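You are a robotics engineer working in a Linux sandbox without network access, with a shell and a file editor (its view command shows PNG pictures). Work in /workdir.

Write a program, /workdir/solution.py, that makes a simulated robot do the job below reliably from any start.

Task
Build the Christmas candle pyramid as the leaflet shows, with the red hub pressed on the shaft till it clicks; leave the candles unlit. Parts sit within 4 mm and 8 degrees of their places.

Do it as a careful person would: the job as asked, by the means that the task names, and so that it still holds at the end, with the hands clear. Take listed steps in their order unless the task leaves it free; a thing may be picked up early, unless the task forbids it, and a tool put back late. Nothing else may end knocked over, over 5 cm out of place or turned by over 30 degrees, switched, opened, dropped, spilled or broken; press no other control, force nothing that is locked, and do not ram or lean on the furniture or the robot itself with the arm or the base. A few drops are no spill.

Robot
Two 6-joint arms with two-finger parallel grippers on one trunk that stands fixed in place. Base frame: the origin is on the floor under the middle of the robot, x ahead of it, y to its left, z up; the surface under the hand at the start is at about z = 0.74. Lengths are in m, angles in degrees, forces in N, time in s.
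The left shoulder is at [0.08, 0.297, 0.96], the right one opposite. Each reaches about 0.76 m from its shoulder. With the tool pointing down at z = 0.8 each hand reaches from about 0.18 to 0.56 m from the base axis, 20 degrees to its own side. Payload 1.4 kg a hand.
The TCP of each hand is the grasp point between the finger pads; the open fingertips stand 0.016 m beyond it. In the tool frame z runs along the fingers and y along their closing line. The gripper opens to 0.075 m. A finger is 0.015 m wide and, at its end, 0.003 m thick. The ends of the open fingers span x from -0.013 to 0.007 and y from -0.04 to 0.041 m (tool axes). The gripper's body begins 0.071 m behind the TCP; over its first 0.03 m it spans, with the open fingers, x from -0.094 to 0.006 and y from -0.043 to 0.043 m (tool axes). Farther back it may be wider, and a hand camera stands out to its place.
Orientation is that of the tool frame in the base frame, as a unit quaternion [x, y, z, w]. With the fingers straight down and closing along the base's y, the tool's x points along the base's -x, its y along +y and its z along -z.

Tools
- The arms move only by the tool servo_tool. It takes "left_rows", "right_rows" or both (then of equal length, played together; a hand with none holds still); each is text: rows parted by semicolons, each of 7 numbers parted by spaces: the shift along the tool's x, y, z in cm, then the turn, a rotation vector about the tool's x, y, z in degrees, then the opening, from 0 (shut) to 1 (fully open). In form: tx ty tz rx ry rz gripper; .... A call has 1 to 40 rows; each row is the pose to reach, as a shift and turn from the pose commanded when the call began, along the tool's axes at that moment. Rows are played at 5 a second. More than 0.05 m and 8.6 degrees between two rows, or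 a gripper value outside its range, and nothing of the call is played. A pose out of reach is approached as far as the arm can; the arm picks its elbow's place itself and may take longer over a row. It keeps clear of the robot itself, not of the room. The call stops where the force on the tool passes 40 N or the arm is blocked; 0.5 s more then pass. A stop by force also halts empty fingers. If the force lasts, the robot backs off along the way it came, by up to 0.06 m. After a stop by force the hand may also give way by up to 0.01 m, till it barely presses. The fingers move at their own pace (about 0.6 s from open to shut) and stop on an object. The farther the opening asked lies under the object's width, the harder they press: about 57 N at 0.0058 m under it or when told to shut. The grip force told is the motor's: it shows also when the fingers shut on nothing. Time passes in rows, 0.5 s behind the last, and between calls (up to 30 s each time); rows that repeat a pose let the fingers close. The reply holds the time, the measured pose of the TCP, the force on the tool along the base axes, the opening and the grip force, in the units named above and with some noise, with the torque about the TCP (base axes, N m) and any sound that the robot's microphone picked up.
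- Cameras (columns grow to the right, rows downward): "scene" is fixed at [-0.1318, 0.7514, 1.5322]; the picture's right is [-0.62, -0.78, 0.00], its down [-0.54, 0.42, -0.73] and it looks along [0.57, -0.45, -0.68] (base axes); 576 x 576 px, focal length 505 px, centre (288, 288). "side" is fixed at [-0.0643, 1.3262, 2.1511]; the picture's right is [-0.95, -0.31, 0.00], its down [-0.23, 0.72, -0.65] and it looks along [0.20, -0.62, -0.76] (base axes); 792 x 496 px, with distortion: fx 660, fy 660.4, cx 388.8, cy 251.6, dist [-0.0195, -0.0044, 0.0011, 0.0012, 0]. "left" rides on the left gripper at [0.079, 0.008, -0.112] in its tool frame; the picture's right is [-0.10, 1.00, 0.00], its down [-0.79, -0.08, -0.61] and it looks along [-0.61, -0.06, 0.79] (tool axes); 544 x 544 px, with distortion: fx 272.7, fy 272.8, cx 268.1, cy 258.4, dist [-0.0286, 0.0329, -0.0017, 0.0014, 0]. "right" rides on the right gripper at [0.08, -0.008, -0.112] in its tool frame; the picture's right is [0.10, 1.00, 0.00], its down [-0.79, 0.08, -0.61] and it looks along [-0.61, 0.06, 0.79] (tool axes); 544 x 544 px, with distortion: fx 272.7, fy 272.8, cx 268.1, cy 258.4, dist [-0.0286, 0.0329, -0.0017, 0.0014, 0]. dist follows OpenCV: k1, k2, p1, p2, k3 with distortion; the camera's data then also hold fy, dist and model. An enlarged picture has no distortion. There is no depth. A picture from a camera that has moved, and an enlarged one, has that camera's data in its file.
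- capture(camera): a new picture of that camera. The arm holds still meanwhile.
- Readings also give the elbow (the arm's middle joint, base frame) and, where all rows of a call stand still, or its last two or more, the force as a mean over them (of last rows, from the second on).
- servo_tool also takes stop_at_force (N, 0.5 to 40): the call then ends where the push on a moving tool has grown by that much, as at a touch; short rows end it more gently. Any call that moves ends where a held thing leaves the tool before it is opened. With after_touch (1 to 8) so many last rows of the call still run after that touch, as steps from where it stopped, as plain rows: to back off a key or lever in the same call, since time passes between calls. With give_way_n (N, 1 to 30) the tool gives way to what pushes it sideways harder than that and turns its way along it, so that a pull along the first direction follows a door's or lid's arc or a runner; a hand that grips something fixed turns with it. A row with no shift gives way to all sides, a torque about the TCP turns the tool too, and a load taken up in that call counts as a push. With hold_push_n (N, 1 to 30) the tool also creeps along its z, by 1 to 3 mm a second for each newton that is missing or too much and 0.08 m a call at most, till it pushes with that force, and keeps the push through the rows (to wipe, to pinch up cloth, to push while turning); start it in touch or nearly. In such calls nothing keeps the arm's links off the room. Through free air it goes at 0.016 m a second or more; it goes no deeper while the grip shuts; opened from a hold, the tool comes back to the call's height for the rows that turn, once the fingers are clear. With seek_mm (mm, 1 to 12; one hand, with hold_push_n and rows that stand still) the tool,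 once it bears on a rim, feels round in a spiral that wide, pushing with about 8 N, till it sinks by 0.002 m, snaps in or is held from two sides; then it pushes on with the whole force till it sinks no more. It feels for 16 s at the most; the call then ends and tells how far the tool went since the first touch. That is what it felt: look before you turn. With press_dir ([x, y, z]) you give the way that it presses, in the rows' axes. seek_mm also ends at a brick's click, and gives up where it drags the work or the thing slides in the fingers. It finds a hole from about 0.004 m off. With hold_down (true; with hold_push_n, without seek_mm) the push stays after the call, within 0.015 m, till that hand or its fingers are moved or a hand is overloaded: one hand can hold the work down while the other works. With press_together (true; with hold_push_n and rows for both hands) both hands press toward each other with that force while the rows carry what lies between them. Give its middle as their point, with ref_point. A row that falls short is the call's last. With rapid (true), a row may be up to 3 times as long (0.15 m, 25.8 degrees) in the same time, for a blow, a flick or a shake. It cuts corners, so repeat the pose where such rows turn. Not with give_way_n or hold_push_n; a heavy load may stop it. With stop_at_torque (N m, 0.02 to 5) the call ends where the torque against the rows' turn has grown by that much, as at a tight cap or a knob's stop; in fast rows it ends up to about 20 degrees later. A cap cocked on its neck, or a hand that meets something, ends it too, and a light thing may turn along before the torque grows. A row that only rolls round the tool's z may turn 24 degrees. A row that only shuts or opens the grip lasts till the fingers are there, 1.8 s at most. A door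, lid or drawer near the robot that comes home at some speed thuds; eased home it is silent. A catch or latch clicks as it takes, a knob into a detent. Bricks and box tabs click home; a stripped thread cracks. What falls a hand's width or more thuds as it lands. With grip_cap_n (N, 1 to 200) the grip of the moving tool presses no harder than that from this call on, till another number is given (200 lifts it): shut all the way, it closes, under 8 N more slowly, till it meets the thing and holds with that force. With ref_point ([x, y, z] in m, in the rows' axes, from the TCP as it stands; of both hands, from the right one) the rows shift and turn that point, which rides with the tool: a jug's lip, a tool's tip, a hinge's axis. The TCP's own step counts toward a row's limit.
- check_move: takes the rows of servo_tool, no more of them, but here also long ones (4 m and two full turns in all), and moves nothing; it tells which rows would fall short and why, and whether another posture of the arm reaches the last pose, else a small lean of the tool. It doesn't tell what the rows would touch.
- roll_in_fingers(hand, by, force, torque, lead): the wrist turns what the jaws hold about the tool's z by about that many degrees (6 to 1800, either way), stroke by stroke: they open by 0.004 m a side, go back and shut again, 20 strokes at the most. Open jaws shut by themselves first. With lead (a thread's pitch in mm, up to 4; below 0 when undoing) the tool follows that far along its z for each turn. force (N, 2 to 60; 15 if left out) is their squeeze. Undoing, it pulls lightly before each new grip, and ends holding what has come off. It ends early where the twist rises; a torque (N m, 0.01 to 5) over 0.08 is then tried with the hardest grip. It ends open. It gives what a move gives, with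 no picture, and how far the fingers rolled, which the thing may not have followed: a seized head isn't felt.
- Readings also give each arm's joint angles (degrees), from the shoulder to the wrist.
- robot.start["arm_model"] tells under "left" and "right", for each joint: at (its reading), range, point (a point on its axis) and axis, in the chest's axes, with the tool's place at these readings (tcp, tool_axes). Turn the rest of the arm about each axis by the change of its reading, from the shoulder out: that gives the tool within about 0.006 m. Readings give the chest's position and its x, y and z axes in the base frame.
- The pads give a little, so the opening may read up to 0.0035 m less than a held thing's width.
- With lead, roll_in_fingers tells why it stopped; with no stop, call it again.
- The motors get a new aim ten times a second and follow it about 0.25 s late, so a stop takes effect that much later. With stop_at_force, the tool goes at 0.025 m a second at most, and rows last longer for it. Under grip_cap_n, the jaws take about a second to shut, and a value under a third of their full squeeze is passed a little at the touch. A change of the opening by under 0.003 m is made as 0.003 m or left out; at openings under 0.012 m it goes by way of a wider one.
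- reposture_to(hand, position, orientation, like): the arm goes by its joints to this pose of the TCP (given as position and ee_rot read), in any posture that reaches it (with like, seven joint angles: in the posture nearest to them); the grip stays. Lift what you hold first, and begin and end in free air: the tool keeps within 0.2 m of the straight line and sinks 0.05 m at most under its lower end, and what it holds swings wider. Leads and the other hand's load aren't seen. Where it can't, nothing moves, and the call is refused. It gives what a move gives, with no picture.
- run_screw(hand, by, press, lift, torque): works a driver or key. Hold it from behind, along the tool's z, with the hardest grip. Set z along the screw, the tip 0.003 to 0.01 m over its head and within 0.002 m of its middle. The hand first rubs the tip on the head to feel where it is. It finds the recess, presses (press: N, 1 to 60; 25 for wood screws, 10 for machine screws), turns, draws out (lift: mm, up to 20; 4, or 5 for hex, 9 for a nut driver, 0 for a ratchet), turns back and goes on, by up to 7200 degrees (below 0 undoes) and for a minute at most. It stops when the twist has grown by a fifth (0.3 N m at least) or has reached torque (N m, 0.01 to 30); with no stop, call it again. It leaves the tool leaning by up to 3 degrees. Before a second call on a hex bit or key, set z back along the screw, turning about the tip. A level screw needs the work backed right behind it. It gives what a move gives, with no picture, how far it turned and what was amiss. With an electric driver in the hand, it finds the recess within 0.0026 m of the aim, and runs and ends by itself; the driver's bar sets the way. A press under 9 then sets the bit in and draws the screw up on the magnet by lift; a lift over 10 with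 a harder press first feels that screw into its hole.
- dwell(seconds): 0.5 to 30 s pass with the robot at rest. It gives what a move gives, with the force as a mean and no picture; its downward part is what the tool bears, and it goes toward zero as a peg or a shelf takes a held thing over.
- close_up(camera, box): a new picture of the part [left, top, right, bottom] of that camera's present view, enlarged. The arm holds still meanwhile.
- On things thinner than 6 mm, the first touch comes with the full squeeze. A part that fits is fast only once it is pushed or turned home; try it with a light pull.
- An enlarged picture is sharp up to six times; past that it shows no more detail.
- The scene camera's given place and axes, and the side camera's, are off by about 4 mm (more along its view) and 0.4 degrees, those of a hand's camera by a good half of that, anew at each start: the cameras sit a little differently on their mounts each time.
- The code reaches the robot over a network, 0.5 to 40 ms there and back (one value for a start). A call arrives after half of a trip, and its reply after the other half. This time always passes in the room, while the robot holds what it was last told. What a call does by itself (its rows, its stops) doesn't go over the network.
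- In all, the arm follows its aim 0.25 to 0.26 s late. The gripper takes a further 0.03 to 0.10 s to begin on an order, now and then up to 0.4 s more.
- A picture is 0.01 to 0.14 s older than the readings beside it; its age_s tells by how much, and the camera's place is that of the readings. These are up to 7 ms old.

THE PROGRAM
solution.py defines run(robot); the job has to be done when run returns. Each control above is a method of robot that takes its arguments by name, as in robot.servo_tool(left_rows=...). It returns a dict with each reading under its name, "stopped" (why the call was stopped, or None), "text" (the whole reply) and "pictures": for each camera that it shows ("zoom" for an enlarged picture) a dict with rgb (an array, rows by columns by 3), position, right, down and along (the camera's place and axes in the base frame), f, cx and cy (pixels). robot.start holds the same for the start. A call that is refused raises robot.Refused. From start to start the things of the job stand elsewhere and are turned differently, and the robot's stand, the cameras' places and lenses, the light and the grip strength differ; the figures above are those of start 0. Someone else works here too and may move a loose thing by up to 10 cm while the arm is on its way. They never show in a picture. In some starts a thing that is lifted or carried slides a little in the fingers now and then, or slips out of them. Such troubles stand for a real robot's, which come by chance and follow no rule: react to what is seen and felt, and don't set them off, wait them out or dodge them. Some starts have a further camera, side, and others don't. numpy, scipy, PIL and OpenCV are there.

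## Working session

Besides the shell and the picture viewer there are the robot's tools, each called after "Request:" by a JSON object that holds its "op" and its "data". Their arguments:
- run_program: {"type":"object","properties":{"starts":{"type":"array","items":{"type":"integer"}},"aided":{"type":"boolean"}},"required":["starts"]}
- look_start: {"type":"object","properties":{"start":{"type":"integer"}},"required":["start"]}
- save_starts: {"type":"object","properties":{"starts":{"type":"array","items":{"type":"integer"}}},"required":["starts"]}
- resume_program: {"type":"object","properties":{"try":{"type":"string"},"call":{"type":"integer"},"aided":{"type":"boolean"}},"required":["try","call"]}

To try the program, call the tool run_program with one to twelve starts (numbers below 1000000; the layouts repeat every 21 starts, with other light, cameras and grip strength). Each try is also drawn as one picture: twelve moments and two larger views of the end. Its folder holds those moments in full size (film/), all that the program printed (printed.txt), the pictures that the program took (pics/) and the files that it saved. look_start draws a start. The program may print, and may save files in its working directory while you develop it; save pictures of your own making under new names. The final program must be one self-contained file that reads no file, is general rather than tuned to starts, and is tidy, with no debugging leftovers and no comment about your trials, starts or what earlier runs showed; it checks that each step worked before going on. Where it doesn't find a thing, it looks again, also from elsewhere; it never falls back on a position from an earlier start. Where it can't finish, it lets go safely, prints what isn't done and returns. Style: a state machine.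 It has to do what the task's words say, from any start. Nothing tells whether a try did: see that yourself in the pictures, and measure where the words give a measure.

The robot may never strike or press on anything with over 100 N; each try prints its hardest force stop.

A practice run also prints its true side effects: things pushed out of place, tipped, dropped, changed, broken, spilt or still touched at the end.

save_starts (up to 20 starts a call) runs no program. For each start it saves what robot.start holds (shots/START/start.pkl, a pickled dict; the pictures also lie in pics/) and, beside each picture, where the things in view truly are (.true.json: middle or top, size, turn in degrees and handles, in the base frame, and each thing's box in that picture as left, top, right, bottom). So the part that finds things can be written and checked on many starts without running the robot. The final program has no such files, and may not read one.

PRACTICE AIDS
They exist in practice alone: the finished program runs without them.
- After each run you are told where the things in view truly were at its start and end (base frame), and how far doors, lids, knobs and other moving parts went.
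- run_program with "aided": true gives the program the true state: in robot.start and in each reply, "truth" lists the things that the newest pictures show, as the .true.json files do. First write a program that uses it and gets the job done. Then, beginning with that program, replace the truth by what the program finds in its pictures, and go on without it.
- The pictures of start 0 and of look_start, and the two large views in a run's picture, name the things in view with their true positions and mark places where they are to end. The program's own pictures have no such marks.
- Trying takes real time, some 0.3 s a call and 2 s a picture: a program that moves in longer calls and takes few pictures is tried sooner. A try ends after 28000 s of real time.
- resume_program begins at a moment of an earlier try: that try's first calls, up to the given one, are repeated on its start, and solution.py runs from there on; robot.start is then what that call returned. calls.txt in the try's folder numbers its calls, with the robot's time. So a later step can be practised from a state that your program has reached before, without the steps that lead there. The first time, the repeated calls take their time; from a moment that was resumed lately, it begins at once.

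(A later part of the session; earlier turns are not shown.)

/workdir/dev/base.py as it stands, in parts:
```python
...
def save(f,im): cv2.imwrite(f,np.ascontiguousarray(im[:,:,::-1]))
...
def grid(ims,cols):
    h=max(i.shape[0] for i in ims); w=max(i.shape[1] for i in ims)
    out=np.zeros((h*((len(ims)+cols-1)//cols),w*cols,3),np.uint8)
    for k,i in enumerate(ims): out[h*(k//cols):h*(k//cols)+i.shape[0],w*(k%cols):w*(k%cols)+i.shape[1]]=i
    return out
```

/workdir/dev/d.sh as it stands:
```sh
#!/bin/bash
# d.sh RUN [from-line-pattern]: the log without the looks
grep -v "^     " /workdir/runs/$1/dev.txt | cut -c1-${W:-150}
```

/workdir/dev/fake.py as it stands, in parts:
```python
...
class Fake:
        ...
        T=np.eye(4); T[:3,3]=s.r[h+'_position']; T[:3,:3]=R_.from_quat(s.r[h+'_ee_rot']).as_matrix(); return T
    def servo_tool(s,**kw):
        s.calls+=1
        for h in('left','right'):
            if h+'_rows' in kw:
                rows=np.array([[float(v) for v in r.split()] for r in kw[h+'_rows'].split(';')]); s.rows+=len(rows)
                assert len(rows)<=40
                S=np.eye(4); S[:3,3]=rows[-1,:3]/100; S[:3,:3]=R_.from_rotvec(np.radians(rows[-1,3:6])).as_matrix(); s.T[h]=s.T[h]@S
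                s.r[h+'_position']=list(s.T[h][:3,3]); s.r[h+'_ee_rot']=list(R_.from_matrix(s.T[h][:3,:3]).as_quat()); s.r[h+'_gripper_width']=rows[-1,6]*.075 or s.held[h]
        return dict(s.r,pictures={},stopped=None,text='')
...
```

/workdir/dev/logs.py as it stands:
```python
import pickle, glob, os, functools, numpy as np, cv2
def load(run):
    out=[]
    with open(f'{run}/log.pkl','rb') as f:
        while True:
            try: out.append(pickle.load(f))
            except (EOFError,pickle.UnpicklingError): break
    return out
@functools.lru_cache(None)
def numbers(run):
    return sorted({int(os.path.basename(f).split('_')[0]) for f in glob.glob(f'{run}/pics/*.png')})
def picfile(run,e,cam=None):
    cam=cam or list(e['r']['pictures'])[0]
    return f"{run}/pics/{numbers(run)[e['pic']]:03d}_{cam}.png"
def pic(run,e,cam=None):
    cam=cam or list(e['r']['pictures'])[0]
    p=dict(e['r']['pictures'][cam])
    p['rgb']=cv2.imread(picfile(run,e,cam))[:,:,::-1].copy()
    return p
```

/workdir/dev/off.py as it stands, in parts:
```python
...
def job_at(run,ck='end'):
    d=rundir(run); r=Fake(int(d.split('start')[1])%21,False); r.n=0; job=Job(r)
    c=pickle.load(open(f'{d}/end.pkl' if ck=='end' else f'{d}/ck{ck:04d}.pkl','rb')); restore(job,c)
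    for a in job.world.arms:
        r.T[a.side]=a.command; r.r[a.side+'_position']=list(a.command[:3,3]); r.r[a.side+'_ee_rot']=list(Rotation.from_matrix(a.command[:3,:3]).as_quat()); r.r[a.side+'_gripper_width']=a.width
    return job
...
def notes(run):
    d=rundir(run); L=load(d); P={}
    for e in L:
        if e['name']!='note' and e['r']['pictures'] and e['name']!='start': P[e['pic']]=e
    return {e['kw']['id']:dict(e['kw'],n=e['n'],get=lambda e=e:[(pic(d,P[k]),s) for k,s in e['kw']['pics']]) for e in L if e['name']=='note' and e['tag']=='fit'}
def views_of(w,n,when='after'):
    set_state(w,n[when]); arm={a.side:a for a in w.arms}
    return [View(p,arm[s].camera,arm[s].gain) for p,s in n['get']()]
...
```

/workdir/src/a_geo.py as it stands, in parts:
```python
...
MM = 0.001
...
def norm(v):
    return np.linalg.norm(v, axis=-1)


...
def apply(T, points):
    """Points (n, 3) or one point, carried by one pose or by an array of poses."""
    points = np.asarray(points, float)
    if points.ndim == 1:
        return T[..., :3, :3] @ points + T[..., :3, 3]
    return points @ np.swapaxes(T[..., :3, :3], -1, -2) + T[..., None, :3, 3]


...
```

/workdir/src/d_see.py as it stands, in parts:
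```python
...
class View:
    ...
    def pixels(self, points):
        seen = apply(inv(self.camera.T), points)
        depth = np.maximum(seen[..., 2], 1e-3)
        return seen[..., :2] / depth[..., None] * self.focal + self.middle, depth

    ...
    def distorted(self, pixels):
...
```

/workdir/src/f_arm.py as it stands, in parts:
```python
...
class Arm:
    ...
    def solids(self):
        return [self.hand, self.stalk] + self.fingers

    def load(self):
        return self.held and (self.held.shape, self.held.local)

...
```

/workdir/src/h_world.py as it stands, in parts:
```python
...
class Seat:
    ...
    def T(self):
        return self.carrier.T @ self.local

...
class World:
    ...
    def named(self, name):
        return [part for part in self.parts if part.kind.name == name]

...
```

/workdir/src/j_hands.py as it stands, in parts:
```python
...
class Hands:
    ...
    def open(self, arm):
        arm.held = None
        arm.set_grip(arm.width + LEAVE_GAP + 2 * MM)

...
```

View /workdir/runs/033_start10/film.png

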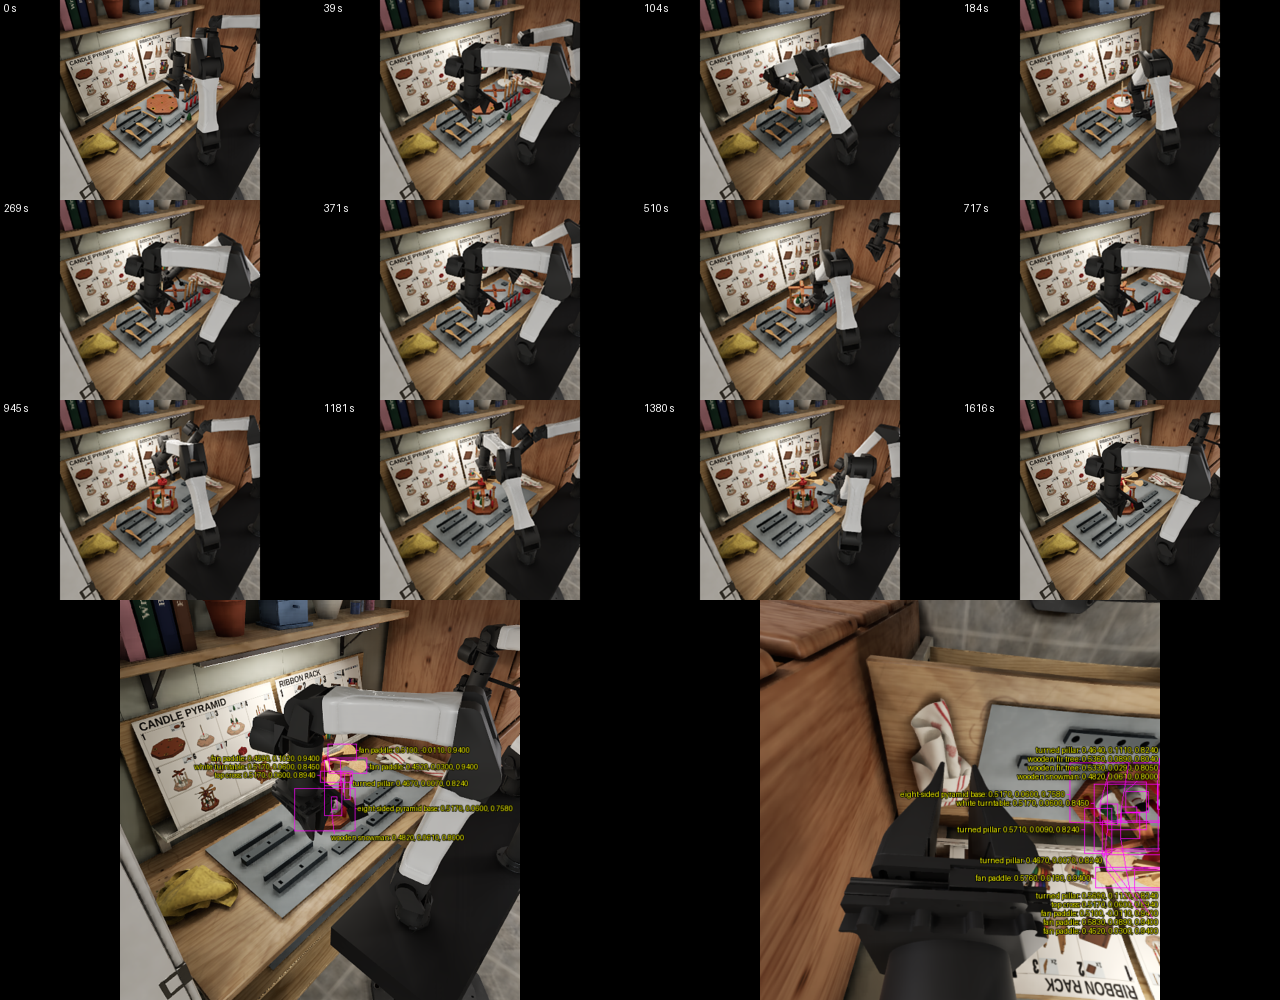

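```bash
cd /workdir; awk '/== choose call 885/{p=1} p' runs/033_start2/dev.txt | head -n 24 | cut -c1-170; cd dev; python3 calls.py 033_start2 894 901 1 | cut -c1-700; cat lk.py lm.py calls.py
```

```text
== choose call 885 cpu 134
== plan call 885 cpu 134
   route paddle 6.8 [('left', 44, array([30., -1., 22.]))] turn 0 2.4s
== take call 885 cpu 136
     look 215 tray 0.93/589 | l  -0.4   1.4   0.4  -0.0   0.1   0.2 m6
       paddle    0.92/153   1.0  -0.9   0.2  -0.6   0.2   0.3 | sd   1.6   0.4   0.8   0.8   0.3   0.2
     look 216 tray 0.96/553 | l  -0.7  -0.5  -0.4  -0.0   0.1  -0.0 m1
       paddle    0.89/145   0.0   0.1   0.0  -0.2   0.0   0.0 | sd   1.2   0.3   0.5   0.6   0.2   0.2
   grasp miss [ 1.39  1.41 -0.55] [-3.18  0.68 -0.46]
   width 10.4 12.454502723353606
     look 217 tray 0.26/586 | l   0.7   1.0   0.9   0.3   0.0  -0.1 m10
       paddle    0.58/155   0.9  -1.9   3.9  -1.7  -7.8   0.3 | sd   0.8   0.5   1.5   1.1   0.4   0.8
     look 218 WIDE tray 0.31/588 | l   1.9  -2.4   0.6  -0.5  -0.2  -0.1 m22
       paddle    0.65/149   1.0  -0.5   4.4  -4.8  -8.1   2.8 | sd   1.0   0.6   2.0   1.6   0.5   1.0
== plan call 897 cpu 137
   route paddle 10.7 [] turn 0 0.0s
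== put call 897 cpu 137
   put left lean 44 [ -4.28 -24.37 177.63] 10.7
   SOUND thud, thud
!! trouble Stopped('stopped in row 10 (left hand): the held thing left the tool; the commanded pose is now the measured one') 
== recover call 898 cpu 137
   settle left [ 0.1  -0.1   0.    0.04  0.   -0.11] [0. 0. 0. 0. 0. 0.] 0.7999999999999545 None
   settle right [0. 0. 0. 0. 0. 0.] [0. 0. 0. 0. 0. 0.] 0.7000000000000455 None
== survey call 904 cpu 137
894 left 2 rows t 938.4 pos [543.8 306.7 783.6] F [-1.7  0.9  3.6] w 0.0104  
time_s: 938.4
left_position: [0.5438, 0.3067, 0.7836]
left_ee_rot: [0.059, 0.922, 0.143, 0.356]
left_contact_force: [-1.7, 0.9, 3.6]
left_mean force: [-2.76, 0.62, 3.11]
left_wrist_torque: [-0.35, 0.1, -0.09]
left_gripper_width: 0.0104
left_grip_force: 60.0
left_joint angles: [5.6, 38.2, 0.0, 112.2, -13.0, 106.6, -8.3]
left_elbow: [0.2431, 0.2821, 1.167]
right_position: [0.2432, -0.3865, 1.021]
right_ee_rot: [-0.002, 0.997, -0.015, 0.075]
right_contact_force: [0.7, -0.2, 1.0]
right_mean force: [0.99, -0.63, 0.88]
right_wrist_torque: [0.01, 0.02, 0.06]
right_gripper_width: 0.0238
right_grip_force: 0.1
right_joint angles: [-21.9, -13.4, 0.0, 106.1, 78.6, 88.4, -22.0]
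right_elbow: [0.022, -0.2849, 1.2171]
left joints allow a turn about the tool's z of: [110.0, -130.0]
chest position: [-0.0, -0.0001, 0.9599]
chest axes: [[1.0, 0.0, 0.0001], [0.0, 1.0, 0.0], [-0.0001, 0.0, 1.0]]
895 left 6 rows t 940.2 pos [531.  305.  791.1] F [  3.    2.7 -18.2] w 0.01  
time_s: 940.2
left_position: [0.531, 0.305, 0.7911]
left_ee_rot: [0.044, 0.935, 0.126, 0.328]
left_contact_force: [3.0, 2.7, -18.2]
left_wrist_torque: [-0.47, -0.3, 0.23]
left_gripper_width: 0.01
left_grip_force: 60.1
left_joint angles: [5.2, 35.7, 0.0, 111.6, -6.0, 105.2, -5.6]
left_elbow: [0.2329, 0.2841, 1.1738]
right_position: [0.2431, -0.3865, 1.021]
right_ee_rot: [-0.002, 0.997, -0.015, 0.075]
right_contact_force: [0.7, -0.6, 0.0]
right_wrist_torque: [0.02, -0.04, 0.06]
right_gripper_width: 0.0238
right_grip_force: 0.2
right_joint angles: [-21.9, -13.4, 0.0, 106.1, 78.6, 88.4, -22.0]
right_elbow: [0.022, -0.2849, 1.2171]
left joints allow a turn about the tool's z of: [110.0, -130.0]
chest position: [0.0003, 0.0001, 0.9599]
chest axes: [[1.0, 0.0, -0.0003], [0.0, 1.0, -0.0002], [0.0003, 0.0002, 1.0]]
896 capture pic 547
897 close_up pic 548
898 left 35 rows t 943.0 pos [ 457.   345.8 1030.6] F [ 2.8 -0.7 -0.5] w 0.0 stopped in row 10 (left hand): the held thing left the tool; the commanded pose is now the measured one 
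time_s: 943.0
left_position: [0.457, 0.3458, 1.0306]
left_ee_rot: [0.092, 0.927, 0.021, 0.363]
left_contact_force: [2.8, -0.7, -0.5]
left_wrist_torque: [0.0, -0.08, 0.07]
left_gripper_width: 0.0
left_grip_force: 45.9
left_joint angles: [-7.6, -0.6, 0.0, 101.3, 37.1, 83.2, -16.4]
left_elbow: [0.0771, 0.3019, 1.2239]
right_position: [0.2431, -0.3865, 1.021]
right_ee_rot: [-0.002, 0.997, -0.015, 0.075]
right_contact_force: [0.4, -0.7, 0.7]
right_wrist_torque: [0.03, -0.01, 0.01]
right_gripper_width: 0.0238
right_grip_force: 0.1
right_joint angles: [-21.9, -13.4, 0.0, 106.2, 78.6, 88.4, -22.0]
right_elbow: [0.022, -0.2849, 1.2171]
left joints allow a turn about the tool's z of: [100.0, -140.0]
chest position: [0.0001, -0.0001, 0.9599]
chest axes: [[1.0, 0.0, 0.0], [0.0, 1.0, 0.0], [0.0, 0.0, 1.0]]
heard: thud, thud
stopped in row 10 (left hand): the held thing left the tool; the commanded pose is now the measured one
899 dwell pic 548
900 left 2 rows t 945.7 pos [ 457.3  345.7 1030.6] F [ 0.3 -0.3  0.3] w 0.011  
time_s: 945.7
left_position: [0.4573, 0.3457, 1.0306]
left_ee_rot: [0.093, 0.927, 0.021, 0.363]
left_contact_force: [0.3, -0.3, 0.3]
left_mean force: [-0.03, -0.18, -0.31]
left_wrist_torque: [0.0, -0.01, -0.01]
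left_gripper_width: 0.011
left_grip_force: 0.0
left_joint angles: [-7.6, -0.6, 0.0, 101.3, 37.0, 83.3, -16.4]
left_elbow: [0.0771, 0.3019, 1.2239]
right_position: [0.2432, -0.3864, 1.0209]
right_ee_rot: [-0.002, 0.997, -0.015, 0.075]
right_contact_force: [0.1, -0.3, 0.6]
right_mean force: [-0.12, -0.32, 0.13]
right_wrist_torque: [-0.06, -0.02, 0.0]
right_gripper_width: 0.0238
right_grip_force: 0.1
right_joint angles: [-21.9, -13.4, 0.0, 106.2, 78.6, 88.4, -22.0]
right_elbow: [0.022, -0.2849, 1.2171]
left joints allow a turn about the tool's z of: [100.0, -140.0]
chest position: [0.0001, -0.0001, 0.9599]
chest axes: [[1.0, 0.0, 0.0], [0.0, 1.0, 0.0], [0.0, 0.0, 1.0]]
901 dwell pic 548
import sys,cv2,glob,numpy as np
run=glob.glob(f'/workdir/runs/{sys.argv[1]}*')[0] if sys.argv[1][0].isdigit() else sys.argv[1]; size=int(sys.argv[2]); cols=int(sys.argv[3]); ims=[]
for a in sys.argv[4:]:
    if a[0]=='p':
        ims.append(cv2.imread(glob.glob(f'{run}/pics/{int(a[1:]):03d}_*.png')[0])); continue
    k,*w=a.split('.'); im=cv2.imread(f'{run}/look{int(k):03d}.jpg'); n=im.shape[1]//im.shape[0]
    for i in (map(int,w) if w else range(n)):
        t=im[:,i*im.shape[0]:(i+1)*im.shape[0]].copy(); cv2.putText(t,f'{k}.{i}',(4,20),0,.7,(0,255,255),2); ims.append(t)
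ims=[cv2.resize(i,(size,size),interpolation=cv2.INTER_AREA) for i in ims]; ims+=[ims[0]*0]*(-len(ims)%cols)
cv2.imwrite('/workdir/tmp/a.png',np.vstack([np.hstack(ims[k:k+cols]) for k in range(0,len(ims),cols)]))
# lm.py SIZE COLS run:look[.view] ... -> tmp/a.png
import sys,cv2,glob,numpy as np
size=int(sys.argv[1]); cols=int(sys.argv[2]); ims=[]
for arg in sys.argv[3:]:
    if ':' in arg: r,a=arg.split(':'); run='/workdir/runs/'+r
    else: a=arg
    if a[0]=='p':
        ims.append(cv2.imread(glob.glob(f'{run}/pics/{int(a[1:]):03d}_*.png')[0])); continue
    k,*w=a.split('.'); im=cv2.imread(f'{run}/look{int(k):03d}.jpg'); n=im.shape[1]//im.shape[0]
    for i in (map(int,w) if w else range(n)):
        t=im[:,i*im.shape[0]:(i+1)*im.shape[0]].copy(); cv2.putText(t,f'{run.split("start")[1]}:{k}.{i}',(4,20),0,.7,(0,255,255),2); ims.append(t)
ims=[cv2.resize(i,(size,size),interpolation=cv2.INTER_AREA) for i in ims]; ims+=[ims[0]*0]*(-len(ims)%cols)
cv2.imwrite('/workdir/tmp/a.png',np.vstack([np.hstack(ims[k:k+cols]) for k in range(0,len(ims),cols)]))
# calls.py RUN a b : the calls' rows and replies
from base import *
import glob
d=sorted(glob.glob(f'/workdir/runs/{sys.argv[1]}'))[0]; a,b=int(sys.argv[2]),int(sys.argv[3])
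np.set_printoptions(precision=1,suppress=True,linewidth=170)
for e in load(d):
    if e['name']!='note' and a<=e['n']<=b:
        r=e['r']; s=next((k[:-5] for k in e['kw'] if k.endswith('_rows')),None)
        if s: print(e['n'],s,len(e['kw'][s+'_rows'].split(';')),'rows t',r['time_s'],'pos',np.array(r[s+'_position'])*1000,'F',np.array(r[s+'_contact_force']),'w',r[s+'_gripper_width'],r['stopped'] or '',{k:v for k,v in e['kw'].items() if not k.endswith('_rows')} or '')
        else: print(e['n'],e['name'],'pic',e['pic'])
        if len(sys.argv)>4 and s: print(r['text'])
```

```bash
cd /workdir; rm -f tmp/a.png; python3 dev/lm.py 420 3 033_start2:215 216 217 && echo ok
```

```text
ok
```

View /workdir/tmp/a.png

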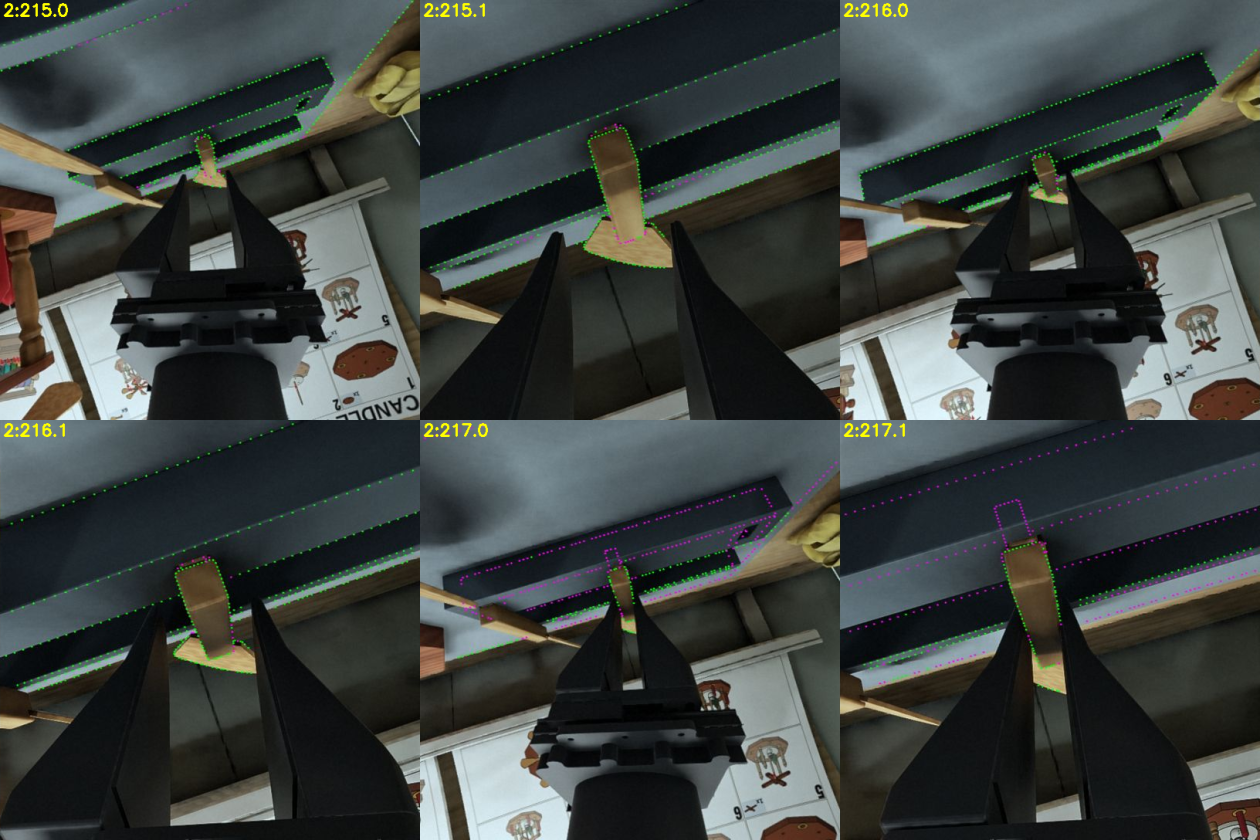

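```bash
cd /workdir/dev; cat > lifts.py <<'P'
# lifts.py RUNGLOB : force after each lift
from base import *
import glob,re
np.set_printoptions(precision=1,suppress=True,linewidth=170)
for d in sorted(glob.glob('/workdir/runs/'+sys.argv[1])):
    L={e['n']:e for e in load(d) if e['name']!='note'}; t=open(d+'/dev.txt').read().split('\n== ')
    for i,b in enumerate(t):
        if b.startswith('take'):
            rt=re.findall(r'route (\w+) (\S+) (.*) turn',t[i-1]); w=re.findall(r'width (\S+) (\S+)',b); n0=int(b.split()[2]); n1=int(t[i+1].split()[2])
            if not w or not rt: continue
            c=[L[n] for n in range(n0+1,n1+1) if L[n]['name']=='servo_tool']; e=c[-1]; s=next(k[:-5] for k in e['kw'] if k.endswith('_rows'))
            rows=e['kw'][s+'_rows'].split(';'); want=norm(np.array(rows[-1].split()[:3],float))*10; got=(np.array(e['r'][s+'_position'])-c[-2]['r'][s+'_position'])*1000
            F=np.array(e['r'][s+'_contact_force']); nxt=' '.join(re.findall(r'!! trouble (.{50})',' '.join(t[i:i+3]))); tr=re.findall(r'tray (\S+)/',b)[-1]
            if rt[-1][0]=='paddle' or norm(F)>8 or want-got[2]>6 or nxt:
                print(d[-7:],n0,rt[-1][0],re.sub(r'array|[()\[\] ]','',rt[-1][2])[:24],'w %.1f/%.1f'%tuple(map(float,w[-1])),'lift %.0f'%want,got,'F',F,tr,nxt[:40])
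P
python3 lifts.py '033*' | cut -c1-170
```

```text
_start0 271 tree 'left',60,1.,3.,50. w 16.1/18.0 lift 31 [ 0.4 -0.5 25.3] F [-0.2  2.1 -3.7] 0.86 Stopped('stopped in row 1 (left hand): t
_start1 1008 paddle 'left',36,31.,0.,23. w 8.9/10.3 lift 27 [-0.6  0.2 24.6] F [ 0.1  0.5 -4.5] 0.92 
_start1 1064 paddle 'left',36,31.,0.,23. w 8.9/10.3 lift 26 [ 0.2 -0.9 24.6] F [ 1.8  0.6 -3.1] 0.95 
_start1 1101 paddle 'left',21,33.,1.,23. w 10.3/12.5 lift 27 [-0.9  1.1 19.4] F [  1.   -4.8 -18.6] 0.29 Stopped('stopped in row 4 (left hand): t
_start1 1311 paddle 'left',21,33.,1.,23. w 9.5/12.5 lift 26 [ 1.5  2.7 19.2] F [  0.9  -5.  -19.5] 0.33 NoWay('no grip brings the paddle to its 
_start1 1461 paddle 'left',21,33.,1.,23. w 9.7/12.5 lift 27 [-7.   4.6 13.2] F [  3.5  -2.  -17.9] 0.48 
_start1 1635 paddle 'left',16,33.,-1.,23. w 8.9/12.5 lift 27 [ 0.1 -0.4 24.6] F [ 0.7  0.1 -2.4] 0.89 
_start1 2129 snowman 'right',60,1.,1.,44. w 19.9/22.0 lift 34 [-0.9 -0.3 23.8] F [ 0.5  1.8 -2.7] 0.90 
_start1 2190 pillar 'left',90,1.,-1.,119.,'r w 0.0/16.0 lift 0 [3.5 0.2 3.4] F [ 1.3 -0.3  0. ] 0.97 Lost('the pillar is not where it was')  
start10 903 paddle 'left',42,30.,0.,23. w 9.1/10.3 lift 26 [ 1.  -0.1 24.8] F [ 0.5 -0.3 -2.9] 0.92 
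start10 939 paddle 'left',42,30.,0.,23. w 9.0/10.3 lift 25 [ 0.5 -0.7 24.8] F [ 0.2  0.6 -2.6] 0.90 
start10 980 paddle 'left',33,31.,1.,23. w 9.1/12.5 lift 26 [ 0.  -1.2 24. ] F [-0.6  0.6 -2.5] 0.92 
start10 1049 paddle 'left',21,20.,-1.,23. w 8.8/12.5 lift 29 [-0.3 -0.3 22.7] F [ 1.3  0.4 -3.3] 0.84 
start10 1135 paddle 'left',90,19.,-5.,18.,'r w 10.0/10.3 lift 26 [ 0.5 -0.5 25.6] F [-0.2  0.8 -2.5] 0.91 
start10 1230 paddle 'left',62,19.,-4.,21.,'r w 13.0/13.5 lift 27 [ 0.  -1.5 24.2] F [ 0.6  0.1 -1.1] 0.88 Stopped('stopped in row 4 (left hand): t
start10 1296 paddle 'left',180,19.,0.,13.,'r w 9.0/10.3 lift 28 [-0.3  0.2 24.1] F [-2.4  3.2 -0.5] 0.83 
start12 385 cross 'left',36,-1.,1.,23. w 25.9/27.4 lift 28 [-1.1  2.  22.5] F [ 7.2 -4.5 -1.6] 0.79 
start12 716 paddle 'left',30,31.,0.,23. w 9.0/10.3 lift 25 [-2.7  0.8 23.2] F [ 0.4  0.6 -3.3] 0.89 
start12 755 paddle 'left',36,31.,0.,23. w 9.0/10.3 lift 25 [-1.9 -0.3 23.1] F [ 0.4  0.  -2.6] 0.96 
start12 825 paddle 'left',48,30.,0.,22. w 9.0/10.3 lift 25 [-1.6  0.  24.3] F [-2.8  0.  -0.3] 0.98 
start12 862 paddle 'left',52,37.,-0.,19. w 9.0/13.5 lift 30 [-3.2  0.7 23.3] F [ 1.   0.6 -2. ] 0.87 
start12 909 paddle 'left',33,20.,-3.,23. w 9.1/13.5 lift 27 [-1.8 -0.1 24.1] F [ 0.4 -0.2 -1.9] 0.85 
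start12 946 paddle 'left',75,45.,-5.,20.,'r w 10.0/12.5 lift 25 [-1.7  0.4 25.2] F [ 0.2  1.1 -4.2] 0.83 
start13 625 pillar 'left',42,-0.,-0.,68. w 14.1/15.0 lift 28 [-1.2  1.6 21.3] F [-0.3  0.5 -1.3] 0.98 
start13 665 cross 'left',48,-2.,1.,22. w 25.8/27.4 lift 28 [-1.3  3.3 21. ] F [-7.3  3.4  0.2] 0.84 
start13 1155 hub 'left',42,-1.,1.,34. w 13.3/16.0 lift 27 [-1.8  1.8 19.5] F [ 0.9 -0.1 -1.5] 0.87 
start13 1240 paddle 'left',42,30.,0.,23. w 9.0/10.3 lift 26 [-1.   1.2 23.7] F [ 0.4  0.  -3.6] 0.94 
start13 1280 paddle 'left',48,30.,0.,22. w 9.0/10.3 lift 27 [-0.5  1.3 21.8] F [ 0.3  0.1 -3.6] 0.94 
start13 1325 paddle 'left',75,46.,-5.,20. w 10.2/12.5 lift 26 [-0.8  0.2 23.4] F [-0.7  0.7 -2.5] 0.81 
start13 1377 paddle 'left',55,35.,-1.,19. w 13.6/13.8 lift 25 [-0.3  1.  23. ] F [-0.3 -0.9 -1.8] 0.92 
start13 1421 paddle 'left',76,35.,-4.,19. w 10.4/12.5 lift 25 [-0.3 -0.2 23.7] F [ 0.8  0.7 -2. ] 0.89 
start13 1583 paddle 'left',90,36.,-4.,18.,'r w 0.0/10.3 lift 0 [-1.3 -7.4  1.4] F [-6.6  0.4 16.4] 0.94 Lost('the paddle is not where it was')  
start13 1659 paddle 'left',90,36.,-4.,18.,'r w 0.0/10.3 lift 0 [-1.2 -7.2  1.3] F [-9.7  0.6 13.8] 0.95 Lost('the paddle is not where it was')  
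start13 1735 paddle 'left',48,17.,0.,22. w 9.0/10.3 lift 29 [ 3.8  3.5 31.8] F [-8.8  1.6 -2.9] 0.84 
start13 1795 paddle 'left',90,46.,-5.,18.,'r w 0.0/10.3 lift 0 [-0.8 -0.4 -1.1] F [3.3 0.6 0.1] 0.88 Lost('the paddle is not where it was')  
start13 1871 paddle 'left',90,36.,-4.,18.,'r w 0.0/10.3 lift 0 [-0.7 -6.8  1.6] F [-8.8  0.6 11.8] 0.95 Lost('the paddle is not where it was')  
_start2 755 hub 'left',48,-2.,1.,33. w 13.4/16.0 lift 31 [ 1.3  2.3 21.5] F [ 0.6  0.2 -2.3] 0.77 
_start2 812 paddle 'left',42,30.,0.,23. w 9.1/10.3 lift 25 [ 1.5  0.2 24.2] F [ 0.5 -0.9 -3. ] 0.93 
_start2 848 paddle 'left',42,30.,0.,23. w 9.1/10.3 lift 25 [ 0.4  0.2 22.8] F [-0.2 -0.9 -2.3] 0.97 
_start2 885 paddle 'left',44,30.,-1.,22. w 10.4/12.5 lift 26 [-12.8  -1.7   7.5] F [  3.    2.7 -18.2] 0.31 Stopped('stopped in row 10 (left hand): 
_start3 43 turntable 'left',60,1.,-2.,63. w 6.7/8.0 lift 27 [-1.5  2.3 22.9] F [ 7.4 -5.1 -1.7] 0.96 
_start3 733 cross 'left',48,-2.,1.,22. w 26.0/27.4 lift 28 [-0.9  1.7 21. ] F [ 0.2 -0.9 -2.7] 0.85 
_start3 947 candle 'right',48,-0.,-0.,56. w 12.6/14.0 lift 27 [-0.6 -0.1 20.8] F [-0.5 -0.7 -1.8] 0.83 
_start3 1032 hub 'left',36,-0.,1.,34. w 13.2/16.0 lift 29 [-1.2  0.5 21.9] F [-0.5  0.  -3.1] 0.87 
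_start3 1092 paddle 'left',42,30.,0.,23. w 9.0/10.3 lift 27 [-0.4  1.4 23.4] F [ 0.7  0.4 -2.3] 0.97 
_start3 1153 paddle 'left',42,30.,0.,23. w 9.0/10.3 lift 27 [-0.5 -0.1 23.4] F [-0.1  0.8 -2.3] 0.93 
_start3 1216 paddle 'left',41,31.,-2.,22. w 12.2/13.5 lift 27 [-15.5  -8.3   9.9] F [  0.    3.  -13.7] 0.37 Stopped('stopped in row 11 (left hand): 
_start4 740 cross 'right',48,-2.,-1.,22. w 26.9/27.4 lift 27 [-1.1  0.4 21. ] F [-0.6  0.6 -1.7] 0.99 
_start4 1216 paddle 'left',48,30.,0.,22. w 9.0/10.3 lift 25 [-0.2  0.7 23.9] F [-0.1 -0.1 -3.3] 0.96 
_start4 1252 paddle 'left',45,23.,0.,22. w 9.0/10.3 lift 27 [-1.3 -0.5 22.7] F [ 6.4  2.  -3. ] 0.88 
_start4 1289 paddle 'left',54,29.,0.,22. w 9.0/10.3 lift 26 [-0.6  0.3 24.6] F [ 0.5 -0.7 -2.4] 0.96 
_start4 1339 paddle 'left',41,31.,2.,22. w 12.4/13.5 lift 26 [-3.1  5.1  9.1] F [  7.4  -1.2 -14.9] 0.65 Stopped('stopped in row 14 (left hand): 
_start5 242 pillar 'left',24,0.,-0.,118. w 14.1/16.0 lift 26 [ 0.4  1.1 23.5] F [ 6.2 -6.8  0. ] 0.84 
_start5 356 pillar 'left',42,0.,0.,68. w 14.3/15.0 lift 28 [-0.1  0.7 21.1] F [ 0. -1. -2.] 0.98 
_start5 735 paddle 'left',42,30.,0.,23. w 9.0/10.3 lift 26 [-1.1  0.  25.4] F [-2.3 -0.6 -1.5] 0.95 
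_start5 774 paddle 'left',42,30.,0.,23. w 9.0/10.3 lift 27 [-0.6 -0.5 24.5] F [-0.1  0.7 -2.4] 0.97 
_start5 814 paddle 'left',39,31.,-1.,23. w 9.5/12.5 lift 26 [-4.4 -2.7 22.3] F [ 0.2  0.4 -1.4] 0.32 
_start5 872 paddle 'left',33,31.,-1.,23. w 9.7/12.5 lift 27 [-10.1  -4.1  11.6] F [  4.6   2.3 -17. ] 0.35 Stopped('stopped in row 17 (left hand): 
_start7 649 cross 'left',42,-2.,1.,23. w 26.1/27.4 lift 27 [-2.2  1.9 21.2] F [ 0.3 -0.3 -2.4] 0.84 
_start7 1445 candle 'left',45,0.,-0.,56. w 12.5/14.0 lift 40 [ 0.7  1.4 23.6] F [ 0.4 -0.5 -4.5] 0.94 
_start7 1658 paddle 'left',36,31.,0.,23. w 9.0/10.3 lift 27 [-0.2  0.2 23.9] F [ 0.6  0.9 -1.5] 0.91 
_start7 1697 paddle 'left',36,31.,0.,23. w 9.0/10.3 lift 26 [ 0.6  0.1 24.1] F [ 0.1 -0.4 -2. ] 0.92 
_start7 1743 paddle 'left',30,34.,-2.,23. w 9.0/13.5 lift 27 [ 0.1  0.3 24.4] F [-0.3 -0.8 -2. ] 0.91 
_start7 1855 paddle 'left',42,30.,0.,23. w 9.0/10.3 lift 25 [ 0.7  0.2 24.2] F [ 4.1  0.6 -2.1] 0.99 
_start7 1901 paddle 'left',41,22.,-0.,19. w 9.0/13.5 lift 27 [ 0.3 -1.  24.4] F [ 0.9  0.  -2.4] 0.96 
_start7 1952 paddle 'left',42,30.,0.,23. w 9.0/10.3 lift 27 [ 0.5 -0.8 23.7] F [-0.8 -1.  -2.4] 0.99 
_start9 773 paddle 'left',42,30.,0.,23. w 9.1/10.3 lift 27 [ 0.6  0.7 24.5] F [-0.7  0.4 -2.9] 0.95 
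_start9 813 paddle 'left',48,30.,0.,22. w 9.1/10.3 lift 25 [ 0.4  0.3 25.5] F [ 0.  -1.3 -3.3] 0.93 
_start9 853 paddle 'left',41,31.,2.,22. w 12.3/13.5 lift 27 [-10.5   7.9   8.5] F [  5.   -2.9 -17. ] 0.41 Stopped('stopped in row 4 (left hand): t
_start9 932 paddle 'left',23,32.,-1.,23. w 10.7/12.5 lift 26 [-2.1 -2.3 11.4] F [  2.7   2.5 -19. ] 0.68 Stopped('stopped in row 8 (left hand): t
```

```bash
cd /workdir; awk '/== choose call 18[0-9]/{p=1} /== survey call 311/{exit} p' runs/033_start0/dev.txt | grep -v "confirm\|^     look.*tray 0.[89].*m[0-9]$" | cut -c1-150 | head -n 90
```

```text
== choose call 182 cpu 62
== plan call 182 cpu 62
   route tree 12.5 [('left', 0, array([-0., -0., 37.]))] turn 0 1.0s
== take call 182 cpu 62
     look 48 tray 0.79/356 | l  -0.7  -1.2  -0.4  -0.2   0.0   0.1 m2
       tree      0.00/217   0.0   0.0  -0.0  -0.0   0.0   0.0 | sd   1.7   1.6   1.5   1.4   1.4   2.5
     look 49 WIDE tray 0.79/355 | l  -0.7  -1.2  -0.4  -0.2   0.1   0.1 m2
       tree      0.00/219   0.2   0.4  -0.0  -0.0   0.0  -0.0 | sd   2.4   2.2   2.0   1.8   1.7   7.2
!! trouble Lost('the tree is not where it was') 
== recover call 186 cpu 63
== survey call 187 cpu 63
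     look 50 tray 0.79/682 | l   0.8  -1.3   0.1  -0.0   0.0  -0.1 m0
     look 51 tray 0.73/696 | l   0.4   1.2  -0.5   0.1   0.1   0.2 m2
     look 52 tray 0.78/626 | l  -1.5   0.4   0.1   0.0  -0.0   0.1 m2
     look 55 tray 0.72/689 | l   0.1  -0.1  -0.2  -0.0  -0.0   0.0 m0
     look 61 tray 0.78/717 | r  -1.3  -0.1  -1.1   0.1   0.0  -0.1 m4
   rotor 0.81 -0.3860067766640872
   found tree 0.66 [-198.67  274.87   24.64] tilt 119 yaw -110
== choose call 224 cpu 76
== plan call 224 cpu 76
   route tree 4.7 [('left', 60, array([ 0.,  1., 21.]))] turn 0 0.5s
== take call 224 cpu 76
       tree      0.77/255   0.0  -0.1  -0.3   0.3   0.4  -0.1 | sd   0.6   0.3   0.9   1.3   1.0   0.9
       tree      0.39/265   0.0  -0.2  -0.2   0.0   0.0   0.0 | sd   0.5   0.3   0.7   1.3   0.9   0.9
       tree      0.39/265   0.1  -0.3  -0.4   0.0   0.0  -0.0 | sd   0.6   0.3   1.0   1.6   1.1   1.1
!! trouble Lost('the tree is not where it was') 
== recover call 232 cpu 77
== survey call 233 cpu 77
     look 68 tray 0.75/736 | l   1.0  -1.5   0.4  -0.1  -0.1  -0.2 m3
     look 69 tray 0.78/763 | l  -0.5   0.3  -0.3   0.1   0.1   0.2 m1
     look 71 tray 0.84/695 | l  -0.7   1.1   1.8   0.2   0.2   0.1 m11
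   rotor 0.77 0.06777980386297752
== choose call 271 cpu 82
== plan call 271 cpu 82
   route tree 5.0 [('left', 60, array([ 1.,  3., 50.]))] turn 0 0.4s
== take call 271 cpu 82
     look 77 tray 0.78/430 | l   0.7  -1.3  -0.3  -0.1  -0.1  -0.0 m2
       tree      0.75/276  -0.0  -0.1   0.1  -0.0   0.0   0.1 | sd   0.6   0.4   0.8   1.3   1.0   0.9
     look 78 tray 0.76/422 | l  -0.3   0.7   0.5  -0.1  -0.1   0.2 m3
       tree      0.57/287   0.0   0.1  -0.1   0.1   0.1  -0.0 | sd   0.4   0.3   0.6   1.3   0.9   0.9
     look 79 WIDE tray 0.77/420 | l  -0.3   0.7   0.5  -0.1  -0.1   0.2 m3
       tree      0.57/288   0.1   0.1  -0.2   0.1   0.2  -0.0 | sd   0.6   0.4   0.8   1.6   1.1   1.1
   grasp miss [-4.3  -1.98  4.16] [-8.46  1.3   8.13]
     look 80 tray 0.78/428 | l   0.7  -1.7  -0.4  -0.2   0.1  -0.2 m10
       tree      0.61/285  -0.3  -0.1  -0.0  -0.0  -0.1   0.1 | sd   0.4   0.3   0.5   1.3   0.9   0.9
     look 81 WIDE tray 0.78/429 | l   0.7  -1.7  -0.4  -0.2   0.0  -0.2 m10
       tree      0.62/285  -0.3  -0.2  -0.1  -0.1  -0.2   0.1 | sd   0.5   0.4   0.8   1.6   1.1   1.1
   grasp near [ 0.06 -2.74 -2.42] [ 1.46 -0.3  -2.97]
     look 82 tray 0.78/428 | l   0.4  -0.5   0.2  -0.0  -0.0  -0.1 m3
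       tree      0.63/286   0.0  -0.1  -0.1  -0.0  -0.0  -0.0 | sd   0.3   0.3   0.4   1.3   0.8   0.9
   grasp near [-0.13 -0.94 -0.08] [ 1.9  -1.1   0.14]
     look 83 tray 0.76/425 | l  -0.6   0.9   0.5  -0.0  -0.1   0.2 m5
       tree      0.57/287   0.3   0.1  -0.0   0.0   0.1  -0.0 | sd   0.3   0.3   0.4   1.3   0.8   0.9
     look 84 WIDE tray 0.76/425 | l  -0.5   0.9   0.5  -0.0  -0.1   0.2 m5
       tree      0.55/285   0.4   0.1  -0.1   0.1   0.2   0.0 | sd   0.6   0.4   0.8   1.6   1.1   1.1
   grasp miss [-3.58 -1.84  4.62] [-7.32  3.1   5.85]
     look 85 tray 0.76/428 | l   0.7  -1.0  -0.3  -0.1   0.0  -0.1 m5
       tree      0.59/285  -0.1   0.1   0.0  -0.0  -0.0   0.1 | sd   0.3   0.3   0.4   1.3   0.8   0.9
     look 86 WIDE tray 0.78/429 | l   0.7  -1.0  -0.3  -0.1   0.0  -0.1 m5
       tree      0.60/285  -0.2   0.1   0.2  -0.1  -0.1   0.2 | sd   0.6   0.4   0.8   1.6   1.1   1.1
   grasp near [-0.31 -2.97 -1.44] [ 0.37  1.7  -3.39]
       tree      0.62/283  -0.1  -0.0  -0.0  -0.0  -0.0  -0.1 | sd   0.3   0.3   0.4   1.3   0.8   0.9
   grasp near [ 0.33 -3.26 -0.63] [ 0.82 -0.   -0.98]
       tree      0.63/283   0.1  -0.1  -0.0  -0.0  -0.0  -0.0 | sd   0.3   0.3   0.3   1.3   0.8   0.9
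   grasp near [ 0.43 -2.25 -0.47] [ 0.22  0.3  -1.  ]
     look 89 tray 0.78/421 | l  -0.6   0.6   0.5  -0.0  -0.1   0.1 m4
       tree      0.55/280   0.1   0.1  -0.0   0.0   0.0  -0.1 | sd   0.3   0.3   0.3   1.3   0.8   0.9
     look 90 WIDE tray 0.78/421 | l  -0.5   0.6   0.5  -0.0  -0.1   0.1 m4
       tree      0.56/283   0.3   0.0  -0.3   0.0   0.0  -0.1 | sd   0.6   0.4   0.8   1.6   1.1   1.1
   grasp miss [-4.55 -0.52  4.54] [-8.06 -0.5   7.84]
   width 16.1 18.000000000000004
       tree      0.07/247  -3.8   1.2   1.2  -0.7  -2.0   0.2 | sd   1.1   0.7   1.7   1.3   1.7   1.1
       tree      0.47/204 -24.6  -0.2  27.1  -2.9 -31.3  -1.0 | sd   0.5   0.3   1.3   2.2   1.1   4.0
== plan call 304 cpu 84
   route tree 11.8 [] turn 0 0.0s
== put call 304 cpu 84
   put left lean 59 [-6.63 34.38 22.48] 11.8
   SOUND thud, thud
!! trouble Stopped('stopped in row 1 (left hand): the held thing left the tool; the commanded pose is now the measured one') 
== recover call 305 cpu 84
   settle left [-0.1  0.   0.   0.  -0.   0. ] [0. 0. 0. 0. 0. 0.] 0.6999999999999886 None
   settle right [0. 0. 0. 0. 0. 0.] [0. 0. 0. 0. 0. 0.] 0.8000000000000114 None
```

```bash
cd /workdir; rm -f tmp/a.png; python3 dev/lm.py 320 4 033_start0:48 65 78 89 91 92 && echo ok; W=150 dev/d.sh 033_start0 | head -n 75 | grep -v "^   at\|confirm"
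```

```text
ok
== survey call 0 cpu 2
   found base 0.91 [ 0.   -0.13 -0.  ] tilt 0 yaw -0
   found candle 0.96 [-162.28  -55.01    0.45] tilt 0 yaw 0
   found candle 0.94 [-162.47 -103.23    0.85] tilt 0 yaw -46
   found candle 0.86 [-162.45 -150.95    1.13] tilt 0 yaw -165
   found candle 0.91 [-162.59 -199.52    1.18] tilt 0 yaw -4
   found pillar 0.85 [ -87.86 -138.41    2.62] tilt 0 yaw 0
   found pillar 0.79 [ -88.5  -275.96    3.97] tilt 0 yaw 0
   found pillar 0.82 [ -88.08 -184.55    2.98] tilt 0 yaw -168
   found pillar 0.80 [ -88.49 -229.94    4.49] tilt 0 yaw -162
   found tree 0.84 [-179.94  263.17   -0.13] tilt 0 yaw 142
   found tree 0.74 [-206.79  -39.61    1.46] tilt 0 yaw 110
   found hub 0.95 [-112.26 -336.84    0.59] tilt 0 yaw 22
   found cross 0.93 [  44.93 -191.71   -0.16] tilt 0 yaw -0
   found turntable 0.96 [  45.23 -319.03    0.58] tilt 0 yaw -0
   found snowman 0.79 [-226.22  200.07   -8.66] tilt 0 yaw 46
   found paddle 0.96 [-140.11  320.78    7.46] tilt 2 yaw -0
   found paddle 0.95 [-75.59 131.79   2.62] tilt 34 yaw 75
   found paddle 0.90 [ -4.68 246.29   7.26] tilt 3 yaw -0
   found paddle 0.87 [-219.29  376.71   -5.43] tilt 52 yaw 1
   found paddle 0.91 [ -4.39 320.04   8.15] tilt 1 yaw 0
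   found paddle 0.82 [ -4.17 170.77   7.33] tilt 2 yaw -0
== choose call 43 cpu 51
== plan call 43 cpu 51
   route turntable 12.5 [('left', 48, array([ 1., -2., 97.]))] turn 0 2.3s
== take call 43 cpu 52
   grasp miss [ 0.96 -3.91  1.18] [-6.8   3.92  0.57]
   grasp miss [-1.45 -0.17 -0.85] [ 4.59 -2.51  0.49]
   width 6.8999999999999995 8.0
== plan call 58 cpu 53
   route turntable 12.7 [] turn 0 0.0s
== put call 58 cpu 53
   put left lean 48 [ 0.   -0.13  6.  ] 12.7
   eyes 2 [array([ 0.68, -0.29, -0.67]), array([ 0.01,  0.89, -0.45])] 0.2746656299520233
   final [ 0.36  0.24  0.17 -0.08 -0.05  0.  ] at [-0.36 -0.24  5.83]
== verify call 91 cpu 54
== choose call 91 cpu 54
== plan call 91 cpu 54
   facing 4.7 0.4 yaw 4
   route snowman 10.0 [('left', 15, array([ 0.,  0., 45.]))] turn 0 0.4s
== take call 95 cpu 55
   grasp miss [-0.72 -1.23 -0.33] [-1.33  1.    1.67]
   width 20.5 22.0
   facing 2.8 1.0 yaw 3
== plan call 106 cpu 55
   facing 3.7 1.8 yaw 1
   facing 4.8 2.5 yaw 1
   facing 5.5 3.2 yaw 1
   facing 6.1 4.2 yaw 1
   route snowman 9.2 [] turn 0 0.0s
== put call 118 cpu 56
   put left lean 16 [-27.35 -22.88  21.67] 9.2
   eyes 2 [array([ 0.02, -0.26, -0.96]), array([ 0.19,  0.87, -0.46])] 0.3437121016014332
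   facing 7.4 4.3 yaw -140
   facing 8.5 -1.4 yaw -136
   final [ 0.21  0.86 -0.24  0.54 -0.51 -0.24] at [-35.74  -0.47  16.26]
== verify call 144 cpu 58
== choose call 144 cpu 58
== plan call 144 cpu 58
   route tree 8.8 [('right', 60, array([-2.,  2., 50.]))] turn 0 1.1s
== take call 144 cpu 59
   grasp miss [1.89 0.86 2.05] [-0.81 -3.19  1.32]
   width 16.299999999999997 18.000000000000004
== plan call 157 cpu 60
   route tree 10.9 [] turn 0 0.0s
```

View /workdir/tmp/a.png

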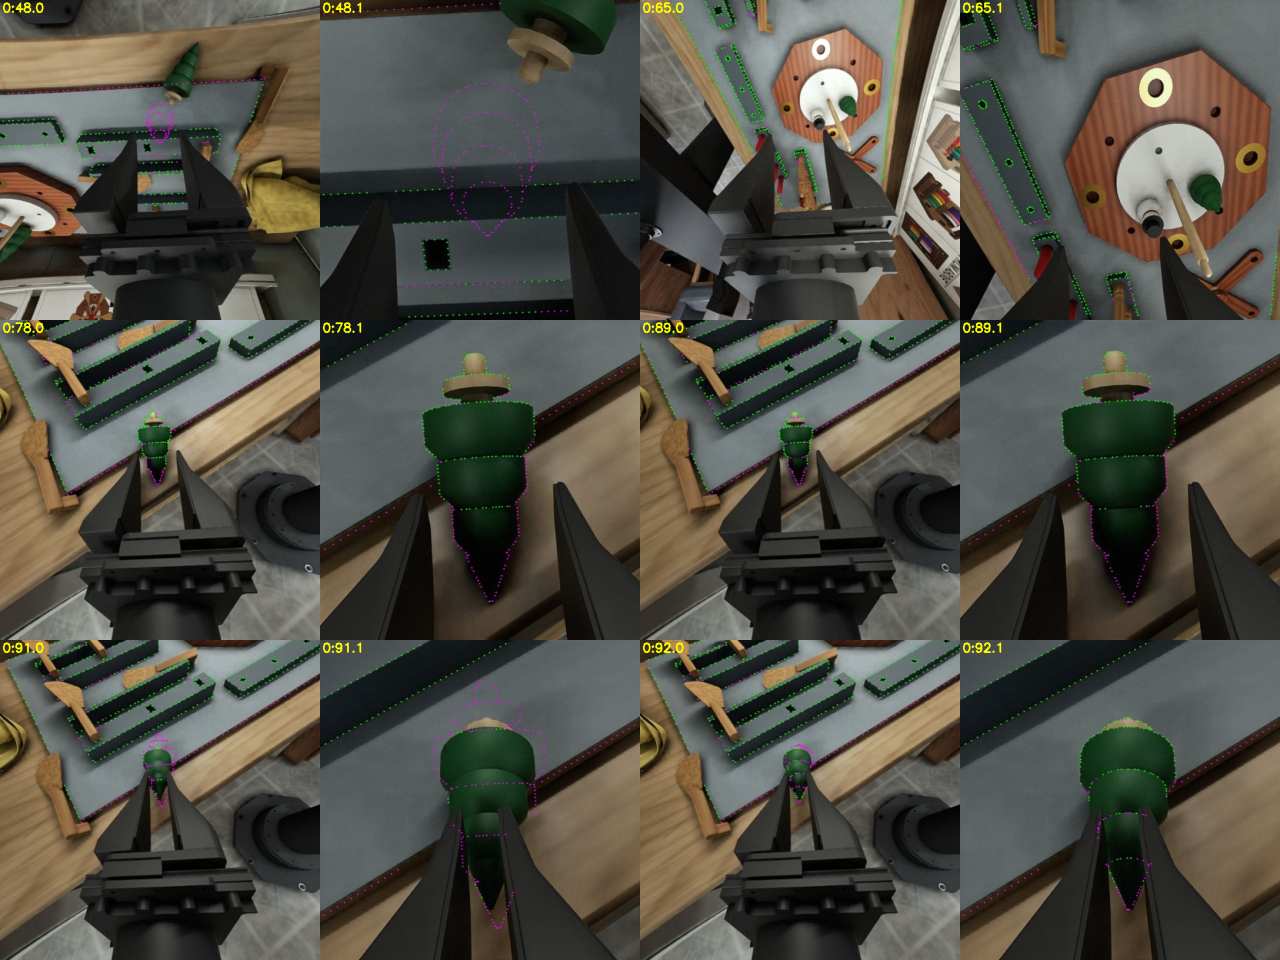

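```bash
cd /workdir/dev; rm -f ../tmp/a.png; cat > /tmp/q.py <<'P'
from off import *
job=job_at('033_start0',271); w=job.world; N=notes('033_start0')
ims=[]
for i,k in ((89,0),(89,1),(48,0),(53,0)):
    v=views_of(w,N[i])[k]; im=cv2.resize(v.rgb,(640,640),interpolation=cv2.INTER_CUBIC); s=640/v.rgb.shape[1]
    for x,z,c in ((-265,-9,(255,0,0)),(-245,-9,(0,255,255))):
        P=np.array([(x,y,z) for y in range(-300,500,10)])*MM; px,d=v.pixels(P); ok=(d>0.02)&(np.abs(px).max(1)<900)
        for p in v.distorted(px[ok])*s: cv2.circle(im,tuple(np.int32(p)),1,c,-1)
    ims.append(im)
save('../tmp/a.png',grid(ims,2))
v=views_of(w,N[89]); a=w.arms[0]
for sol in a.solids():
    P=apply(sol.T,sol.shape.corners); print(P[P[:,2].argmin()]*1000)
print([t.T[:3,3]*1000 for t in w.named('tree')],[t.T[:3,2] for t in w.named('tree')])
P
PYTHONPATH=. python3 /tmp/q.py
```

```text
Traceback (most recent call last):
  File "/tmp/q.py", line 1, in <module>
    from off import *
  File "/workdir/dev/off.py", line 2, in <module>
    from base import *
  File "/workdir/dev/base.py", line 3, in <module>
    if _f.endswith('.py'): exec(compile(open('/workdir/src/'+_f).read(),_f,'exec'))
                           ~~~~^^^^^^^^^^^^^^^^^^^^^^^^^^^^^^^^^^^^^^^^^^^^^^^^^^^^
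  File "a_geo.py", line 9, in <module>
    if size: scale=size/view.rgb.shape[1]
    ^^^^^^
ModuleNotFoundError: No module named 'cv2'
```

View /workdir/tmp/a.png

```text
The path /workdir/tmp/a.png does not exist. Please provide a valid path.
```

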